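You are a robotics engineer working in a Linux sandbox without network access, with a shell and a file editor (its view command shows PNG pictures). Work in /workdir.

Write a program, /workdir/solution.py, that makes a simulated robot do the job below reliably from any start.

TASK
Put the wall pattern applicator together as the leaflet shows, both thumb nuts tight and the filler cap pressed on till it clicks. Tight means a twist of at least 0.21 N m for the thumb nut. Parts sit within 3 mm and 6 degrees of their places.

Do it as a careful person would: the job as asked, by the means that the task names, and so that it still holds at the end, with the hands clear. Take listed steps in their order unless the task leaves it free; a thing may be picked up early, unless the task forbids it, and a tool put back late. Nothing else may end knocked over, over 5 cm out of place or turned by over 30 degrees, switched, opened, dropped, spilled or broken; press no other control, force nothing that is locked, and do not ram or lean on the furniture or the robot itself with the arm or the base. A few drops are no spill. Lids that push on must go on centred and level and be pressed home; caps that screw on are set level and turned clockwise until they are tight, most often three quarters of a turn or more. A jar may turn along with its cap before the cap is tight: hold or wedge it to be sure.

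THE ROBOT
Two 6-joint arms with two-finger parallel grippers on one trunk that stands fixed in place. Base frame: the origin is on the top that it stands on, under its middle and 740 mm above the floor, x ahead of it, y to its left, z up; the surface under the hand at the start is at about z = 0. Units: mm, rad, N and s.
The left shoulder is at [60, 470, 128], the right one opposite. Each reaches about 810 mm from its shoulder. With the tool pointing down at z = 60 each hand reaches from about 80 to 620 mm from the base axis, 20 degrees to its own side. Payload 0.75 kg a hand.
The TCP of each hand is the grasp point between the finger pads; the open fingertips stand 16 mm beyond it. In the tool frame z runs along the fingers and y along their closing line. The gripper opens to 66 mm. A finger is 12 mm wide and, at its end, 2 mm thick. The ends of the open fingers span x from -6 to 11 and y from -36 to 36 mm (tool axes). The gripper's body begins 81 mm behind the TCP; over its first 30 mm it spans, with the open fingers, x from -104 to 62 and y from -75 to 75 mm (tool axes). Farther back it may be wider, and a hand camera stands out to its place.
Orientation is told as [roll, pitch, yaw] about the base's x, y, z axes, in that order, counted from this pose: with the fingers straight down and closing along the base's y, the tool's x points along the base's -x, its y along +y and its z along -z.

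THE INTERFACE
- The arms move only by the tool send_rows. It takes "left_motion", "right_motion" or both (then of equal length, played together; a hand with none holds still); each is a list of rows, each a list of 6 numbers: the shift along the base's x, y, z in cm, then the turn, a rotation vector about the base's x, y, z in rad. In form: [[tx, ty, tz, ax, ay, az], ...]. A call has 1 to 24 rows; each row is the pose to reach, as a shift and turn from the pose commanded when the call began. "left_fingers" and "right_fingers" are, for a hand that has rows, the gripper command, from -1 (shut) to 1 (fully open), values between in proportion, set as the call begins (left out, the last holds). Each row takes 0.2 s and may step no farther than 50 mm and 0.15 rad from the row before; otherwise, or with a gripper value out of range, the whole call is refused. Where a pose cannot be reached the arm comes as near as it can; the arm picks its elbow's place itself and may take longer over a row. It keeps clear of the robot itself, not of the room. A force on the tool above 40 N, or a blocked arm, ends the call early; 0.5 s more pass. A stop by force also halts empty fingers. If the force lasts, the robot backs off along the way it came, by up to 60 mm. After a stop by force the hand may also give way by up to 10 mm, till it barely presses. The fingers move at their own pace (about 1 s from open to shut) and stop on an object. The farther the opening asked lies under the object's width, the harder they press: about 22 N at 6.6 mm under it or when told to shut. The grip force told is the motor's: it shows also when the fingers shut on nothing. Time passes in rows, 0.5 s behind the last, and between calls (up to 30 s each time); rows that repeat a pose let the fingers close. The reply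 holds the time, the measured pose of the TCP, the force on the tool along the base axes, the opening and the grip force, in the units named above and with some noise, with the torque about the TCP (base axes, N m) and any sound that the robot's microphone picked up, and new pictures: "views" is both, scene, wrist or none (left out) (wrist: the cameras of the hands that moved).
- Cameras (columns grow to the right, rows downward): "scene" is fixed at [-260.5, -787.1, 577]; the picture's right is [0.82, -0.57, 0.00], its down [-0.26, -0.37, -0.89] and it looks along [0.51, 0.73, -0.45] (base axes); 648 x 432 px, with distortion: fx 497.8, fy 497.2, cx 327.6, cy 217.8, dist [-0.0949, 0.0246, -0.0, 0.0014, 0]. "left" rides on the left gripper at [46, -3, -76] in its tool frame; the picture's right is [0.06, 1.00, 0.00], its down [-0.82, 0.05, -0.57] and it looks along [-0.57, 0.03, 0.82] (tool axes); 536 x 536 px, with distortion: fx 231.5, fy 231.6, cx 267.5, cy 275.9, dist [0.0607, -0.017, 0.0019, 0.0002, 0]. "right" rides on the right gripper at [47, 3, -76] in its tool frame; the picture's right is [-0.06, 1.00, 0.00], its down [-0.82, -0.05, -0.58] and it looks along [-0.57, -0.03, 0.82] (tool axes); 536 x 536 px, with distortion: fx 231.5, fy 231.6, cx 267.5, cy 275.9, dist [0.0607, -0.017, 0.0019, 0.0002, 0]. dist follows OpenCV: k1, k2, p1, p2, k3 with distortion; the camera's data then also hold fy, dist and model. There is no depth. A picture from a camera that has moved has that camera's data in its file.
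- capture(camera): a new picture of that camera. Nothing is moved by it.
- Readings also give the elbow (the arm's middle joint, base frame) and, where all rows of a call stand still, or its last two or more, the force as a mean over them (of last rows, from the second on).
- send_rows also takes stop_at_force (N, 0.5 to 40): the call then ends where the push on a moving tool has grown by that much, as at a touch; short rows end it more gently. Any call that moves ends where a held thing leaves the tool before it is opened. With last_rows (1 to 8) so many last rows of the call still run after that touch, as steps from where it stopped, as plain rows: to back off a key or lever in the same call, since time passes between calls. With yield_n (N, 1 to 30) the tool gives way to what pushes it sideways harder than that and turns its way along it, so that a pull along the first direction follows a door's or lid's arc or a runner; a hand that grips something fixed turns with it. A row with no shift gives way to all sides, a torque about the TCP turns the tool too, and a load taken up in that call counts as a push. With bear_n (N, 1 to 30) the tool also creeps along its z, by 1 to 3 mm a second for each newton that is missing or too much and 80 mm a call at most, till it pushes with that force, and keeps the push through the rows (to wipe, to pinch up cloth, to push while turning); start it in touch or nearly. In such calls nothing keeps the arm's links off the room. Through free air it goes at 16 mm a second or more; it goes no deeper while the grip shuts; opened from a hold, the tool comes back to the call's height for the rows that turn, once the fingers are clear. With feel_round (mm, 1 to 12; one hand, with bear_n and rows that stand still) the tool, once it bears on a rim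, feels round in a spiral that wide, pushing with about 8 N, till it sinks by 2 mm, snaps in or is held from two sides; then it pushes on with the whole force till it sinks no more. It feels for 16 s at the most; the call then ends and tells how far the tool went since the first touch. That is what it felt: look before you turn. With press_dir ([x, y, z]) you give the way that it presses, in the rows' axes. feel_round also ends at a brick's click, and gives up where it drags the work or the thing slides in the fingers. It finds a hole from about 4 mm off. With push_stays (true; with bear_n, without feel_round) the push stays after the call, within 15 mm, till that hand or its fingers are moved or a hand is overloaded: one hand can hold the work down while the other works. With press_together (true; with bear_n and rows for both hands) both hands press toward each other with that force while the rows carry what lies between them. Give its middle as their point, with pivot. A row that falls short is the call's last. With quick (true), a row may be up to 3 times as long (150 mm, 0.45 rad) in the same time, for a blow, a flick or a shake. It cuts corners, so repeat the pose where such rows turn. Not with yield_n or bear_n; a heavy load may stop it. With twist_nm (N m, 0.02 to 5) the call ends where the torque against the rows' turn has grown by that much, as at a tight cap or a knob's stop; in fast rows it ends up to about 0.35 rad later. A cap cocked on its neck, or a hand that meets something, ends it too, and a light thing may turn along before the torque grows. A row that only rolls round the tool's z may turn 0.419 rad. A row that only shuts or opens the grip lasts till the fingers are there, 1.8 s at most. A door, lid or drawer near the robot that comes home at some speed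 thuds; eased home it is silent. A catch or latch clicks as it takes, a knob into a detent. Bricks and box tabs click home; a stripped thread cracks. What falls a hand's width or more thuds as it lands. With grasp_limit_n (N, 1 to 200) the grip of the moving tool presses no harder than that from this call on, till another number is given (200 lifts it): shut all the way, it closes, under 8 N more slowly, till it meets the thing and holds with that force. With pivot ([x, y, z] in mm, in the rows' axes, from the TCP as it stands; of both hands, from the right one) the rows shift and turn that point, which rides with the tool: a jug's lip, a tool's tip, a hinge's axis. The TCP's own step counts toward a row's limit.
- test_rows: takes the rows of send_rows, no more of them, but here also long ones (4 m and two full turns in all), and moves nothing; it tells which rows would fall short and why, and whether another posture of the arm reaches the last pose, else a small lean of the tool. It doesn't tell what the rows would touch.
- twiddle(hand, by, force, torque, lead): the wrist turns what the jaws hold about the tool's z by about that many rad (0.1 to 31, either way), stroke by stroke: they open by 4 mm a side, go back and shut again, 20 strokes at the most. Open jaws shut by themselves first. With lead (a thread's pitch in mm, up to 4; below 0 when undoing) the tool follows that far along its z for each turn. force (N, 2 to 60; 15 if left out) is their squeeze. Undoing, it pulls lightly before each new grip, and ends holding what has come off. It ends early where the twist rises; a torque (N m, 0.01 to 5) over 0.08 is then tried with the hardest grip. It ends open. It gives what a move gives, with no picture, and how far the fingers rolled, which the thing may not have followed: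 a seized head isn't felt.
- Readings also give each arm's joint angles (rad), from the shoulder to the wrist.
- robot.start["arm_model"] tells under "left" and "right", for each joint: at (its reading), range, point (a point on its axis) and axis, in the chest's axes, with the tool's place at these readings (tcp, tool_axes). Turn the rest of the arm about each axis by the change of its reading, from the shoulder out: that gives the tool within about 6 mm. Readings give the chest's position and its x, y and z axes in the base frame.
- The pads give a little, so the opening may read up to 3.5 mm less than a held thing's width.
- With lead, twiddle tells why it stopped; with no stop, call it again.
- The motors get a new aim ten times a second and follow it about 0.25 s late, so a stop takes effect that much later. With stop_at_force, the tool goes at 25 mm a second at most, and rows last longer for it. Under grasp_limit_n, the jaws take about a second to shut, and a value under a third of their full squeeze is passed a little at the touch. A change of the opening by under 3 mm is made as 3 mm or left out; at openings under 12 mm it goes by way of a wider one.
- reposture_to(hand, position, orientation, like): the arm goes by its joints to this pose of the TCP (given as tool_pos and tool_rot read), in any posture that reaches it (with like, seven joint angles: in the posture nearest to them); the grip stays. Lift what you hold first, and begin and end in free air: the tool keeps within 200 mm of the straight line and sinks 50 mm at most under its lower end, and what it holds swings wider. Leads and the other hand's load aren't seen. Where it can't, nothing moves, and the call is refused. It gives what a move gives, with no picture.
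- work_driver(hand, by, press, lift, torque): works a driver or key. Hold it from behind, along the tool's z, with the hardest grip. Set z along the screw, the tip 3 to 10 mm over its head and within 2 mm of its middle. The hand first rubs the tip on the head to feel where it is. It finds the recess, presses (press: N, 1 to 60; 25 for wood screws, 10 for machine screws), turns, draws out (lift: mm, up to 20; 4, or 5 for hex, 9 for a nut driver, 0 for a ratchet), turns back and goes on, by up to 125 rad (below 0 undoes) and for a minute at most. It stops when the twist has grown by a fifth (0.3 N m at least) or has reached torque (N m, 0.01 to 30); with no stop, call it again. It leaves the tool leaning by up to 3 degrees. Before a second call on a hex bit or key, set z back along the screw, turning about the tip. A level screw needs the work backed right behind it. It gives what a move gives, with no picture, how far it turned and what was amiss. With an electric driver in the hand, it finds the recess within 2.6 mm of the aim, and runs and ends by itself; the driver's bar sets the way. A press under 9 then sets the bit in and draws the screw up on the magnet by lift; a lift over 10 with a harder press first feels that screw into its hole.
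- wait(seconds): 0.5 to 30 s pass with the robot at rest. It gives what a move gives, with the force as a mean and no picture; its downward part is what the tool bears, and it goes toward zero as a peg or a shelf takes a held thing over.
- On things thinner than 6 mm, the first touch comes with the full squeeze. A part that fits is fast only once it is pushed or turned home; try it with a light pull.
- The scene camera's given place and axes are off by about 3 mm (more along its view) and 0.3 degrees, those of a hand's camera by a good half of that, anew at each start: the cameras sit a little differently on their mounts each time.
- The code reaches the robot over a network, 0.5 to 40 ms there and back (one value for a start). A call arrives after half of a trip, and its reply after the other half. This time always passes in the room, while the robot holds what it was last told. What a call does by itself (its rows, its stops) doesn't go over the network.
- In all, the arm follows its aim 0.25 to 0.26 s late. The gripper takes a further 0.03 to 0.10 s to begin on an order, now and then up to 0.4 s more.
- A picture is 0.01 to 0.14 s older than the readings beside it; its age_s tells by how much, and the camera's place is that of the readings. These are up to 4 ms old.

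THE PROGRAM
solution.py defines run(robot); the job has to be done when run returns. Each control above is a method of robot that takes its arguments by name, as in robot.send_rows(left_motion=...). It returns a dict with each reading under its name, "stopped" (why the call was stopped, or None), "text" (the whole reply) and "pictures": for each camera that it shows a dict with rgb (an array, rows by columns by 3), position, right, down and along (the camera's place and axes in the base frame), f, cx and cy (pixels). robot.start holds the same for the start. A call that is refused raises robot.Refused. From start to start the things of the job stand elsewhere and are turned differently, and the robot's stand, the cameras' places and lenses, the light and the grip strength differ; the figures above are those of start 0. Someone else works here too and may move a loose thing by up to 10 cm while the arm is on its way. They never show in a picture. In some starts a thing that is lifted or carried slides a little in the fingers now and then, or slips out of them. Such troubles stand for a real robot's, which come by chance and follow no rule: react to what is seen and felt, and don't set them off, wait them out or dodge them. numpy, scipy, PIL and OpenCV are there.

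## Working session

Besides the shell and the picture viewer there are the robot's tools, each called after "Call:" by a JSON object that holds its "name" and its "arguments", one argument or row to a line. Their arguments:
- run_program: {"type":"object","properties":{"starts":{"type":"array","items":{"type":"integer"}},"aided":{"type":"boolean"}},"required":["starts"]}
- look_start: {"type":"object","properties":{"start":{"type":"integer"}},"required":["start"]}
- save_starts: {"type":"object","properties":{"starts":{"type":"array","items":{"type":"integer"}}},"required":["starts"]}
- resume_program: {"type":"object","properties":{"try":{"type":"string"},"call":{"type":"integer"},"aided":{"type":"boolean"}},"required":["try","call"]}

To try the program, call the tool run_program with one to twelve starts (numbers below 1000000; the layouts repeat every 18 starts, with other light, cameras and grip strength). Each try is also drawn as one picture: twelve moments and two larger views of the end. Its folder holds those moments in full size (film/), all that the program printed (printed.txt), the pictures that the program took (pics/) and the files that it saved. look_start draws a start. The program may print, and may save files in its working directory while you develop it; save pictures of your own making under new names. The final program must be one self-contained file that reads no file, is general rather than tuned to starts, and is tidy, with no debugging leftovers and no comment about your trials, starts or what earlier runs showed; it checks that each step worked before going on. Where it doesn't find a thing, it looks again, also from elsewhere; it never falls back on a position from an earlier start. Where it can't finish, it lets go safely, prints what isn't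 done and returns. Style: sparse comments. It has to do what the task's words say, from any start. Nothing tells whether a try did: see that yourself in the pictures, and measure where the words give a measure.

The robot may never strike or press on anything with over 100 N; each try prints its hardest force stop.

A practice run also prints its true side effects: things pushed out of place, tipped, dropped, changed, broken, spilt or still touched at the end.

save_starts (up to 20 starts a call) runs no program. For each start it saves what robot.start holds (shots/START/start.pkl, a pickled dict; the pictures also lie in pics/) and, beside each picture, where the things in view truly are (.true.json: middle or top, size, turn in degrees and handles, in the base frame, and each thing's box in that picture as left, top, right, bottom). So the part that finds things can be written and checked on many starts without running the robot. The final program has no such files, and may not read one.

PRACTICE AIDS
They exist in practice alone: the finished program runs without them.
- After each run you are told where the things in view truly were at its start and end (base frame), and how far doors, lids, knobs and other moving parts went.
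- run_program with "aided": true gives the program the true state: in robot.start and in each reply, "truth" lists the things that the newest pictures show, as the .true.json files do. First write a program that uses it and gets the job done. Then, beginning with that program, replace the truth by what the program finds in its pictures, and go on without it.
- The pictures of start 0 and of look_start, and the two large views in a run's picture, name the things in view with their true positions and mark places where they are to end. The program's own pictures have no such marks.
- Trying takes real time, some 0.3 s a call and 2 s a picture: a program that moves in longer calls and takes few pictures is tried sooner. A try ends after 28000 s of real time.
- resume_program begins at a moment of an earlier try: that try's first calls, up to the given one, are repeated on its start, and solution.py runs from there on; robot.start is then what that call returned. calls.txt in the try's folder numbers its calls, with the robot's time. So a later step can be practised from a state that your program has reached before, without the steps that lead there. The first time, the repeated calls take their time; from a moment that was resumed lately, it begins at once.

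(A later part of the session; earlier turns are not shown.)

```bash
cd /workdir && ls && wc -l p/*.py
```

```text
a1.py
a2.py
a3.py
a4.py
a5.py
a6.py
base0.py
build.py
c10.py
c11.py
c12.py
c2.py
c3.py
c4.py
c5.py
c6.py
c7.py
c8.py
c9.py
cache.py
cal.py
cam_004_start0.pkl
cam_006_start0.pkl
cam_006_start13.pkl
dev0.py
dev1.py
dev2.py
dev3.py
dev4.py
dev5.py
dev6.py
dev_a.py
dev_b.py
dev_c.py
dev_d.py
dev_h.py
dev_m.py
dev_n.py
dev_s.py
dev_state.py
dev_t.py
e1.py
e2.py
e3.py
e4.py
e5.py
e6.py
en.py
eng.py
final.py
final_v1.py
final_v2.py
fs.py
lg.py
logs.py
lr.py
m10.py
m11.py
m12.py
m13.py
m14.py
m15.py
m16.py
m17.py
m18.py
m19.py
m20.py
m21.py
m22.py
m23.py
m24.py
m25.py
m26.py
m27.py
m28.py
m29.py
m3.py
m30.py
m31.py
m32.py
m33.py
m34.py
m35.py
m36.py
m37.py
m38.py
m39.py
m40.py
m41.py
m42.py
m43.py
m44.py
m45.py
m46.py
m9.py
mem.txt
mock.py
mock2.py
mont.py
mp.py
nb.py
nh.py
off.py
old
p
p_v1
p_v2
p_v3
p_v4
pics
pl.py
plot.py
pm.py
px.py
rl.py
rp.py
runs
sag.py
sh.py
shots
sight_014_start0.pkl
sk.py
sk2.py
sk3.py
sk4.py
solution.py
src.py
st.py
start0
state.py
stk.py
sub.py
t1.py
t2.py
t3.py
t4.py
t5.py
t6.py
t7.py
t8.py
t9.py
th.py
top.py
tx.py
v
w1.py
z.py
   142 p/0_base.py
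   225 p/1_arm.py
   345 p/2_view.py
   111 p/3_parts.py
    99 p/4_calib.py
   195 p/5_plan.py
   144 p/6_find.py
   379 p/7_job.py
   433 p/7_job2.py
    17 p/8_run.py
  2090 total
```

```bash
cd /workdir && cat p/7_job2.py
```

```text
    # ---- handling

    def sight(self, arm, part, tool):
        """Measures the part from two places on the way down to it."""
        sides = ((50, 30), (50, -30), (50, 0)) if part.kind.long else ((0, 60), (0, -60), (50, 0), (-50, 0))
        aside = [shift(z=65) @ tool @ shift(x, y, -back) for back in (15, 60) for x, y in (*sides, (0, 0))]
        above = [shift(z=z) @ tool @ shift(z=-back) for z, back in ((35, 0), (30, 15), (50, 0), (50, 30))]
        self.goal, views = (arm, tool), []

        def masked(M):
            points = apply(inv(M) @ part.pose, part.shape.cloud)
            return hidden(finger_solids(66), arm.mount[:3, 3], points, 2).mean() > 0.3

        for poses, least in (aside, 15), (above, 6):
            poses = [M for M in poses if arm.reaches(M) and room(M, 66, self.things()) > least]
            for M in sorted(poses, key=masked)[:3]:
                with suppress(Trouble):
                    self.travel(arm, M, opening=66)
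                    views.append(arm.look())
                    break
        if not views:
            self.doubt(part)
            raise Trouble("there is no room for the hand")
        blinds = self.blinds(part)
        found = measure(part, views, blinds)
        fits = [fit(part.shape, found.pose, [view], [0.7] * 3 + [0.01] * 3, (3, 2, 1.5), blinds) for view in views]
        scores = [found.score for found in fits]
        trace_log("pick", part, views[-1], found, log(inv(part.pose) @ found.pose))
        trace_log("last", np.array(scores), fits[-1].pose[:3, 3] - found.pose[:3, 3], found.pose[:3, 3], truth_near(apply(found.pose, part.shape.middle)))
        if min(scores) < 0.4 or np.mean(scores) < (0.5 if part.kind is NUT else 0.55):
            self.doubt(part)
            raise Trouble("it is not where it was")
        twins = [turn(a * DEG * Z) for a in range(360)] if part.kind.twins is ROUND else part.kind.twins
        part.pose = min((fits[-1].pose @ twin for twin in twins), key=lambda M: apart(M, part.pose)[1])

    def doubt(self, part):
        part.known = False
        self.letdowns.append((part.kind, part.pose))

    def descend(self, arm, tool, above, opening, firmly):
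        """Brings the open fingers down to the pose from so far above; returns how far the pads stay short of it."""
        way = way_out(tool)

        def lag():
            return (apply(arm.tool(), PADS) - apply(tool, PADS)) @ way

        arm.line(shift(*(above + 5) * way) @ tool, 10)
        if arm.width > opening + 3:
            arm.grip(opening)
        miss = arm.align(shift(*above * way) @ tool, PADS, 0.8)
        arm.slide(-(above + miss @ way - 2) * way)
        for _ in range(7):
            if lag() > (-4 if firmly else 1.2) and not arm.meets(way):
                arm.slide(-(2.5 if firmly else min(lag(), 2.5)) * way)
        trace_log("down", lag(), arm.force @ way, arm.width)
        return lag()

    def pick(self, arm, part, hold, offered=False):
        tool, things, table = part.pose @ hold.pose, self.things(part), table_under(part, part.pose)
        self.goal, way = (arm, tool), way_out(tool)
        openings = [44] if offered else [min(66, hold.width + more) for more in (16, 12, 8)]
        opening = max(openings, key=lambda width: min(4, room(tool, width, things, table)) + width / 20)
        above = min(24, (apply(part.pose, part.shape.cloud) @ way).max() - apply(tool, TIPS) @ way) + 3
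        arm.grip(opening)
        self.travel(arm, shift(*max(28, above + 14) * way) @ tool)
        slop = 20 * max(0, 1.2 - arm.q[2]) * arm.reaches(shift(*50 * way) @ tool)  # a stretched arm rests less exactly
        start = 22 if offered else above + slop if slop or opening < hold.width + 16 else 12
        edgewise = hold.width > 40 and part.kind is WIPER  # the thin blade is caught only with the tips on the table
        if self.descend(arm, tool, start, opening, edgewise) > 4 and not edgewise:
            # a finger may have landed on something beside the part
            if offered or self.descend(arm, tool, above + slop, hold.width + 6, False) > 4:
                raise Trouble("the fingers do not get down to it")
        if edgewise or arm.meets(way):
            arm.relax()
        arm.grip(0)
        trace_log("gripped", arm.width, 0.0, log(inv(tool) @ arm.tool()), arm.force)
        if not hold.width - 4 < arm.width < hold.width + 2:
            arm.grip(opening)
            self.doubt(part)
            raise Trouble("the grip missed")
        slip = log(shift(*-PADS) @ inv(arm.tool()) @ tool @ shift(*PADS)) * [1, 0, not edgewise, 0, 1, 0]
        arm.load, arm.hold, arm.origin = part, hold, part.pose
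        arm.held = shift(*PADS) @ exp(slip) @ shift(*-PADS) @ inv(hold.pose)

    def see_load(self, arm, view):
        """Measures how the part sits in the fingers, where it may have slid; returns how well it is recognised."""
        part, across, up = arm.load, view.tool[:3, 1], way_out(view.tool)
        pads = shift(*apply(view.tool, (2, 0, 11)))
        pads[:3, :3] = np.c_[np.cross(across, up), across, up]
        options = dict(blinds=moved(FRAME.solids, self.frame), axes=pads)
        guess = view.tool @ arm.held
        found = fit(part.shape, guess, [view], [0.4, 0.2, 0.4, 0.006, 0.015, 0.006], (3, 2, 1.5), **options)
        lengthwise = [(0.9, [0], 0.04), (0.65, range(-55, 56, 5), 0.08)]
        for enough, aside, swing in lengthwise if part.kind.long else [(0.8, [-2.5, 0, 2.5], 0.07)]:
            if found.score < enough:
                slides = [pads @ shift(x, 0, z) @ turn(k * swing * Y) @ inv(pads) @ guess
                          for x in aside for z in (2, 0, -2.5, -5) for k in (-1, 0, 1)]
                doubt = [0.3 * len(aside), 0.2, 1.5, 0.006, 0.04, 0.006]
                other = best_fit(part.shape, slides, [view], doubt, **options)
                trace_log("slide?", part, view, other, log(inv(pads) @ other.pose @ inv(guess) @ pads))
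                if other.score > found.score + 0.09 + len(aside) / 200 and other.count > 0.8 * found.count:
                    found = other
        trace_log("load", part, view, found, log(inv(pads) @ found.pose @ inv(guess) @ pads))
        arm.held, part.pose = inv(view.tool) @ found.pose, found.pose
        return found.score

    def see_frame(self, view):
        found = fit(FRAME, self.frame, [view], [1.5, 1.5, 1.5, 0.004, 0.004, 0.004], blinds=self.blinds(FRAME),
                    axes=placed(np.eye(4), view.tool[:3, 3]))
        trace_log("frame", None, view, found, log(inv(view.tool) @ found.pose @ inv(self.frame) @ view.tool))
        return found.pose

    def release(self, arm, gap):
        arm.load = None
        for _ in range(2):
            with suppress(Trouble):
                arm.grip(max(arm.width, arm.hold.width + gap))
                return arm.withdraw(30)

    def let_down(self, arm, ground):
        """Lowers the load until something bears it, at that level or below, and lets go."""
        part = arm.load
        for _ in range(160):
            before = part.pose[2, 3]
            arm.slide(-2.5 * Z)
            bottom = apply(part.pose, part.shape.cloud)[:, 2].min()
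            if bottom < -7 or before - part.pose[2, 3] < 1.2 and (bottom < ground or arm.force[2] > 14):
                trace_log("put", bottom, arm.force)
                arm.relax()
                return self.release(arm, 12)
        raise Trouble("nothing bears it")

    def put_down(self, arm, pose):
        part = arm.load
        self.goal = arm, pose @ inv(arm.held)
        self.travel(arm, shift(z=20) @ pose @ inv(arm.held))
        self.see_load(arm, arm.look())
        arm.line(shift(z=8) @ pose @ inv(arm.held), 10)
        self.let_down(arm, apply(pose, part.shape.cloud)[:, 2].min() + 4)
        part.pose = placed(pose, (*part.pose[:2, 3], pose[2, 3]))

    def hand_over(self, giver, pose, taker, hold):
        part = giver.load
        self.goal = giver, pose @ inv(giver.held)
        self.travel(giver, pose @ inv(giver.held))
        self.see_load(giver, giver.look())
        tool = part.pose @ hold.pose
        self.goal = taker, tool
        self.travel(taker, tool @ shift(30, 0, -90), opening=66)
        views = [taker.look()]
        taker.line(tool @ shift(z=-35))
        views.append(taker.look())
        guesses = [part.pose @ shift(x, y, z) for x, y, z in itertools.product((-4, 0, 4), (-4, 0, 4), (-2, 2))]
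        found = best_fit(part.shape, guesses, views, [4, 4, 2, 0.03, 0.1, 0.03], axes=part.pose @ shift(z=30),
                         blinds=moved(finger_solids(giver.width), giver.tool()))
        trace_log("offered", part, views[-1], found, log(inv(part.pose) @ found.pose))
        trace_log("true", part.middle, truth_near(part.middle))
        if found.score > 0.5:
            part.pose = found.pose
        self.pick(taker, part, hold, offered=True)
        giver.load = taker.origin = None
        giver.grip(66)
        giver.withdraw(60, -giver.tool()[:3, 2])
        taker.withdraw(30)

    def fetch(self, part, seat):
        """Takes the part in a grip that suits its seat; returns the arm and the seat as turned for that grip."""
        puts = self.moves(part.kind.grips, [self.frame @ seat @ twin for twin in part.kind.twins])
        sighted, relays, daring = [], 0, self.daring
        for _ in range(16):
            if not part.known:
                self.seek(part)
            for self.daring in range(daring, 5, 2):
                move, put = self.plan(part, puts, relays)
                if move:
                    break
            if move is None and sighted:
                self.doubt(part)
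                raise Trouble("there is no way to hold it")
            arm, tool = (move.arm, part.pose @ move.hold.pose) if move else self.overlook(part)
            trace_log("plan", part.kind.name, move is put, arm.side, tool[2, :3], *([move.cost, move.end[:3, 3], move.end[2, :3]] if move else []))
            gaps = [apart(M, tool) if other is arm else (np.inf, 0) for other, M in sighted]
            if not gaps or gaps[-1][0] > 25 or gaps[-1][1] > 0.6:
                before = part.pose
                self.sight(arm, part, tool)
                sighted.append((arm, tool))
                # what is measured depends a little on the posture, so a move that comes up again is kept
                again = len(gaps) > 2 or any(distance < 50 and angle < 0.2 for distance, angle in gaps[:-1])
                if not (move and again and apart(before, part.pose)[1] < 0.25):
                    continue
            self.pick(arm, part, move.hold)
            arm.withdraw(25)
            if put is None:
                self.put_down(arm, move.end)
                sighted, relays = [], relays + 1
                continue
            if put is not move:
                self.hand_over(arm, move.end, put.arm, put.hold)
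            return put.arm, inv(self.frame) @ put.end
        raise Trouble("there is no way to bring it")

    # ---- putting parts in

    def line_up(self, arm, seat):
        """Brings the load above its seat and returns that seat as seen from there."""
        height = arm.load.kind.entry
        self.goal = arm, self.frame @ seat @ inv(arm.held)
        self.travel(arm, shift(z=height + 14) @ self.frame @ seat @ inv(arm.held))
        view = arm.look()
        if self.see_load(arm, view) < 0.5 - 0.1 * self.daring or apart(inv(arm.held), arm.hold.pose)[0] > 15:
            raise Trouble("it does not sit right in the fingers")
        goal = self.see_frame(view) @ seat
        arm.line(shift(z=height + 7) @ goal @ inv(arm.held), 10)
        return goal

    def insert(self, arm, seat):
        """Gets the load started in its seat and returns where that seat is."""
        part, entry = arm.load, arm.load.kind.entry

        def entered():
            trace_log("entered", log(inv(goal) @ part.pose) * [1, 1, 1, 57, 57, 57], arm.force)
            off = (inv(goal) @ part.pose)[:3, 3]
            return arm.clicked or off[2] < entry - 2.8 and norm(off[:2]) < 7

        arm.clicked = False
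        step = 3.5 if part.kind in ROLLERS else 1.3
        for k, offset in enumerate([(0, 0), (0, 0), (0, step), (0, -step), (1.3, 0), (-1.3, 0)]):
            if k % 4 == 0:
                goal = self.line_up(arm, seat)
            miss = arm.align(goal @ shift(*offset, entry + 2.5) @ inv(arm.held), arm.held[:3, 3],
                             angle=min(0.02, 0.5 / part.shape.radius))
            trace_log("aligned", miss, log(inv(goal) @ part.pose)[3:] / DEG)
            arm.slide(-(7.5 + miss[2]) * Z)
            if entered():
                return goal
            arm.lower(3)
            if entered():
                return goal
            if part.kind in (WIPER, BAR) or k in (1, 5) and part.kind not in ROLLERS:
                arm.send([arm.command] * 2, bear_n=6, feel_round=4, press_dir=[0, 0, -1])
                trace_log("felt", log(inv(goal) @ part.pose) * [1, 1, 1, 57, 57, 57], arm.force, say(arm))
                if entered():
                    return goal
            arm.line(shift(z=entry + 7) @ goal @ inv(arm.held), 10)
        raise Trouble("it does not go in")

    def rub(self, arm, goal, sway):
        """Moves the load to and fro along its length, so that an end that rests on the frame drops in."""
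        start = shift(z=-2) @ goal @ inv(arm.held)
        path = [arm.solve(shift(*k * sway / 3 * goal[:3, 1]) @ start, 0.07)
                for k in (0, 1, 2, 3, 3, 1, -1, -2, -3, -3, -1, 0, 0)]
        arm.follow([arm.q if q is None else q for q in path])
        trace_log("rubbed", log(inv(goal) @ arm.load.pose) * [1, 1, 1, 57, 57, 57], arm.force)

    def sink(self, arm, goal):
        part = arm.load

        def height():
            return part.pose[2, 3] - goal[2, 3] - part.kind.loose

        arm.lower(height())
        trace_log("sunk", log(inv(goal) @ part.pose) * [1, 1, 1, 57, 57, 57], arm.force)
        if part.kind in ROLLERS:
            self.rub(arm, goal, 3)
        for _ in range(2):
            if height() > 1.5:
                arm.lower(3)
                trace_log("more", log(inv(goal) @ part.pose) * [1, 1, 1, 57, 57, 57], arm.force)
        if height() > 2.5 and part.kind in (*ROLLERS, WIPER):
            self.rub(arm, goal, 7)
        arm.relax()

    def screw_down(self, arm, seat, goal):
        """Runs the nut down its stud stroke by stroke until it meets the bar, then tightens it."""
        nut, turned, stops = arm.load, 0, 0
        arm.lower(5)
        arm.load, nut.pose = None, goal
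        while turned < 56 and stops < 3:
            start, met = arm.q[5], False
            try:
                arm.roll(2.7 - SIDE[arm.side] * start, 0.4 if turned < 27 else 0.23, twist_nm=0.12)
            except Trouble:
                met = True
            turned, stops = turned + max(1, abs(arm.q[5] - start)), stops + met
            nut.fast = turned > 6
            trace_log("stroke", turned, apply(inv(goal) @ arm.tool(), TIPS), arm.width, met, arm.stopped)
            if met or turned < 6:
                arm.relax()
            for torque in (0.3, 0.3, 0.28, 0.25) if met else ():
                self.regrip(arm, nut, seat, goal, -1.0, 0)
                tight = arm.tighten(torque)
                trace_log("tight", torque, say(arm), apply(inv(goal) @ arm.tool(), TIPS), truth_near(nut.middle))
                if tight:
                    return
            self.regrip(arm, nut, seat, goal, -2.7, 2)
        nut.fast = stops > 0
        raise Trouble("the nut does not get tight" if nut.fast else "the nut does not take the thread")

    def regrip(self, arm, nut, seat, goal, wrist, within):
        """Lets go of the nut, winds the wrist back to that angle and grips it again, upright and centred."""
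        width, centre = arm.hold.width, goal[:3, 3] + 24 * Z
        for _ in range(3):
            with suppress(Trouble):
                if arm.width < width + 8:
                    arm.grip(width + 12)
                astray = norm(arm.tool()[:3, 3] - centre) > 5
                if astray:
                    arm.withdraw(25)
                arm.roll(wrist - SIDE[arm.side] * arm.q[5], 0.4, opening=width + 12)
                upright = placed(turn(np.cross(arm.tool()[:3, 2], -Z)) @ arm.tool(), centre)
                for z in (20, 4) if astray else ():
                    arm.line(shift(z=z) @ upright, 10)
                if astray or norm((apply(arm.tool(), TIPS) - centre)[:2]) > within:
                    arm.align(upright, PADS, 0.7)
                arm.grip(0)
                if arm.width > width - 4:
                    return
            self.release(arm, 12)
            self.locate(arm, nut, seat)
        raise Trouble("the fingers do not get hold of the nut")

    def press_home(self, arm, cap, seat):
        """Presses on the middle of the cap with the shut fingertips until it clicks."""
        for _ in range(4):
            if arm.clicked:
                break
            self.locate(arm, cap, seat)
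            top = apply(cap.pose, (0, 0, 16))
            tool = min((placed(outward(heading(arm, top), tilt * DEG), top) @ shift(*-FINGER[1])
                        for tilt in (15, 25, 35, 45)), key=lambda M: strain(arm, M) or np.inf)
            self.travel(arm, shift(z=20) @ tool, opening=0)
            with suppress(Trouble):
                arm.align(shift(z=5) @ tool, FINGER[1])
                arm.slide(-7 * Z)
                while not arm.clicked and arm.force[2] < 37 and apply(arm.tool(), FINGER[1])[2] > top[2] - 9:
                    arm.play([arm.aim() + arm.spring(FINGER[1], -4 * Z)] * 3)
                    trace_log("press", apply(arm.tool(), FINGER[1]) - top, arm.force, say(arm))
            with suppress(Trouble):
                arm.relax()
                arm.withdraw(35)
                arm.grip(66)
        cap.fast = arm.clicked
        if not cap.fast:
            raise Trouble("the cap does not click")

    def locate(self, arm, part, seat, within=12.0):
        """Looks, if need be from several sides, at a part in its seat; tells whether it is down within so many mm."""
        start, views, cloud = arm.tool(), [], part.shape.cloud
        blinds = self.blinds(part)
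        tip = 0.07 * Y * (part.kind is WIPER) + 0.05 * X * (part.kind in ROLLERS)
        for aside in 0, 45, -45:
            if aside:
                with suppress(Trouble):
                    self.travel(arm, shift(z=30) @ start @ shift(30 * part.kind.long, aside), opening=66)
            views.append(arm.look())
            if not aside:
                goal = self.see_frame(views[0]) @ seat
            guesses = [goal @ shift(z=z + 8) @ turn(k * tip) @ shift(z=-8)
                       for z in (0, 3, 6, 9) for k in ((0, -1, 1) if tip.any() else (0,))]
            found = best_fit(part.shape, guesses, views, [0.6, 0.6, 4, 0.03, 0.03, 0.02], blinds=blinds)
            height = (apply(found.pose, cloud) - apply(goal, cloud))[:, 2].max()
            trace_log("seen", part, views[-1], found, log(inv(goal) @ found.pose))
            if found.score > (0.7 if part.kind is WIPER and not aside else 0.5) and -4 < height < within:
                break
        trace_log("truth", truth_near(apply(goal, part.shape.middle)))
        part.pose = found.pose
        if found.score < 0.45:
            part.known = part.fast = False
            raise Trouble("it is not at its place")
        return height < within

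    def seat(self, part, seat):
        arm, seat = self.fetch(part, seat)
        goal = self.insert(arm, seat)
        if part.kind is NUT:
            self.screw_down(arm, seat, goal)
        else:
            with suppress(Trouble):
                self.sink(arm, goal)
        self.release(arm, 6)
        if part.kind is CAP:
            self.press_home(arm, part, seat)
        if not self.locate(arm, part, seat, 6 if part.kind.long else 3.5):
            raise Trouble("it is not all the way down")
        part.pose, part.seated = self.frame @ seat, True

    def mount(self, kind, seat):
        """Puts a part of that kind into the seat, trying again after a mishap."""
        point, self.snags = apply(self.frame @ seat, (0, 0, 0)), []
        for attempt in range(12):
            loose = [part for part in self.parts if part.kind is kind and not part.seated]
            part = min(loose, key=lambda part: (part.known, norm(part.middle - point) if part.known else 0))
            self.daring = min(4, max(0, attempt - 1))
            try:
                return self.seat(part, seat)
            except Trouble as trouble:
                trace_log("TROUBLE", kind.name, trouble)
                if attempt == 11 or part.fast:
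                    raise
                print(f"Trying the {kind.name} again: {trouble}")
                self.snags.append(self.goal)
                self.empty_hands()

    def empty_hands(self):
        """Backs the hands out and sets down what they hold."""
        for arm in sorted(self.arms, key=lambda arm: arm.load is not None):
            with suppress(Trouble):
                if not arm.parked:
                    arm.relax()
                    if not arm.load:
                        arm.grip(min(66, arm.width + 8))
                    if self.gap(arm, arm.tool(), self.things(arm.load)) < 15:
                        arm.withdraw(35)
            if arm.load:
                self.set_aside(arm)

    def set_aside(self, arm):
        """Sets the load down on free table, else where it came from, else right below."""
        part = arm.load
        rest = max(part.kind.rests, key=lambda M: -(M @ inv(arm.held))[2, 2] + 0.3 * M[2, 2])
        free, back = [M @ rest for M in self.places(part, rest)], [] if arm.origin is None else [arm.origin]
        for poses in (back, free) if part.kind in ROLLERS else (free, back):
            for move in self.some(part, (move for move in self.moves([arm.hold], poses) if move.arm is arm), 2):
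                with suppress(Trouble):
                    if arm.load:
                        self.put_down(arm, move.end)
        if arm.load:
            part.known = False
            with suppress(Trouble):
                self.let_down(arm, 4)
        if arm.load:
            raise Trouble("there is nowhere to set it down")
```

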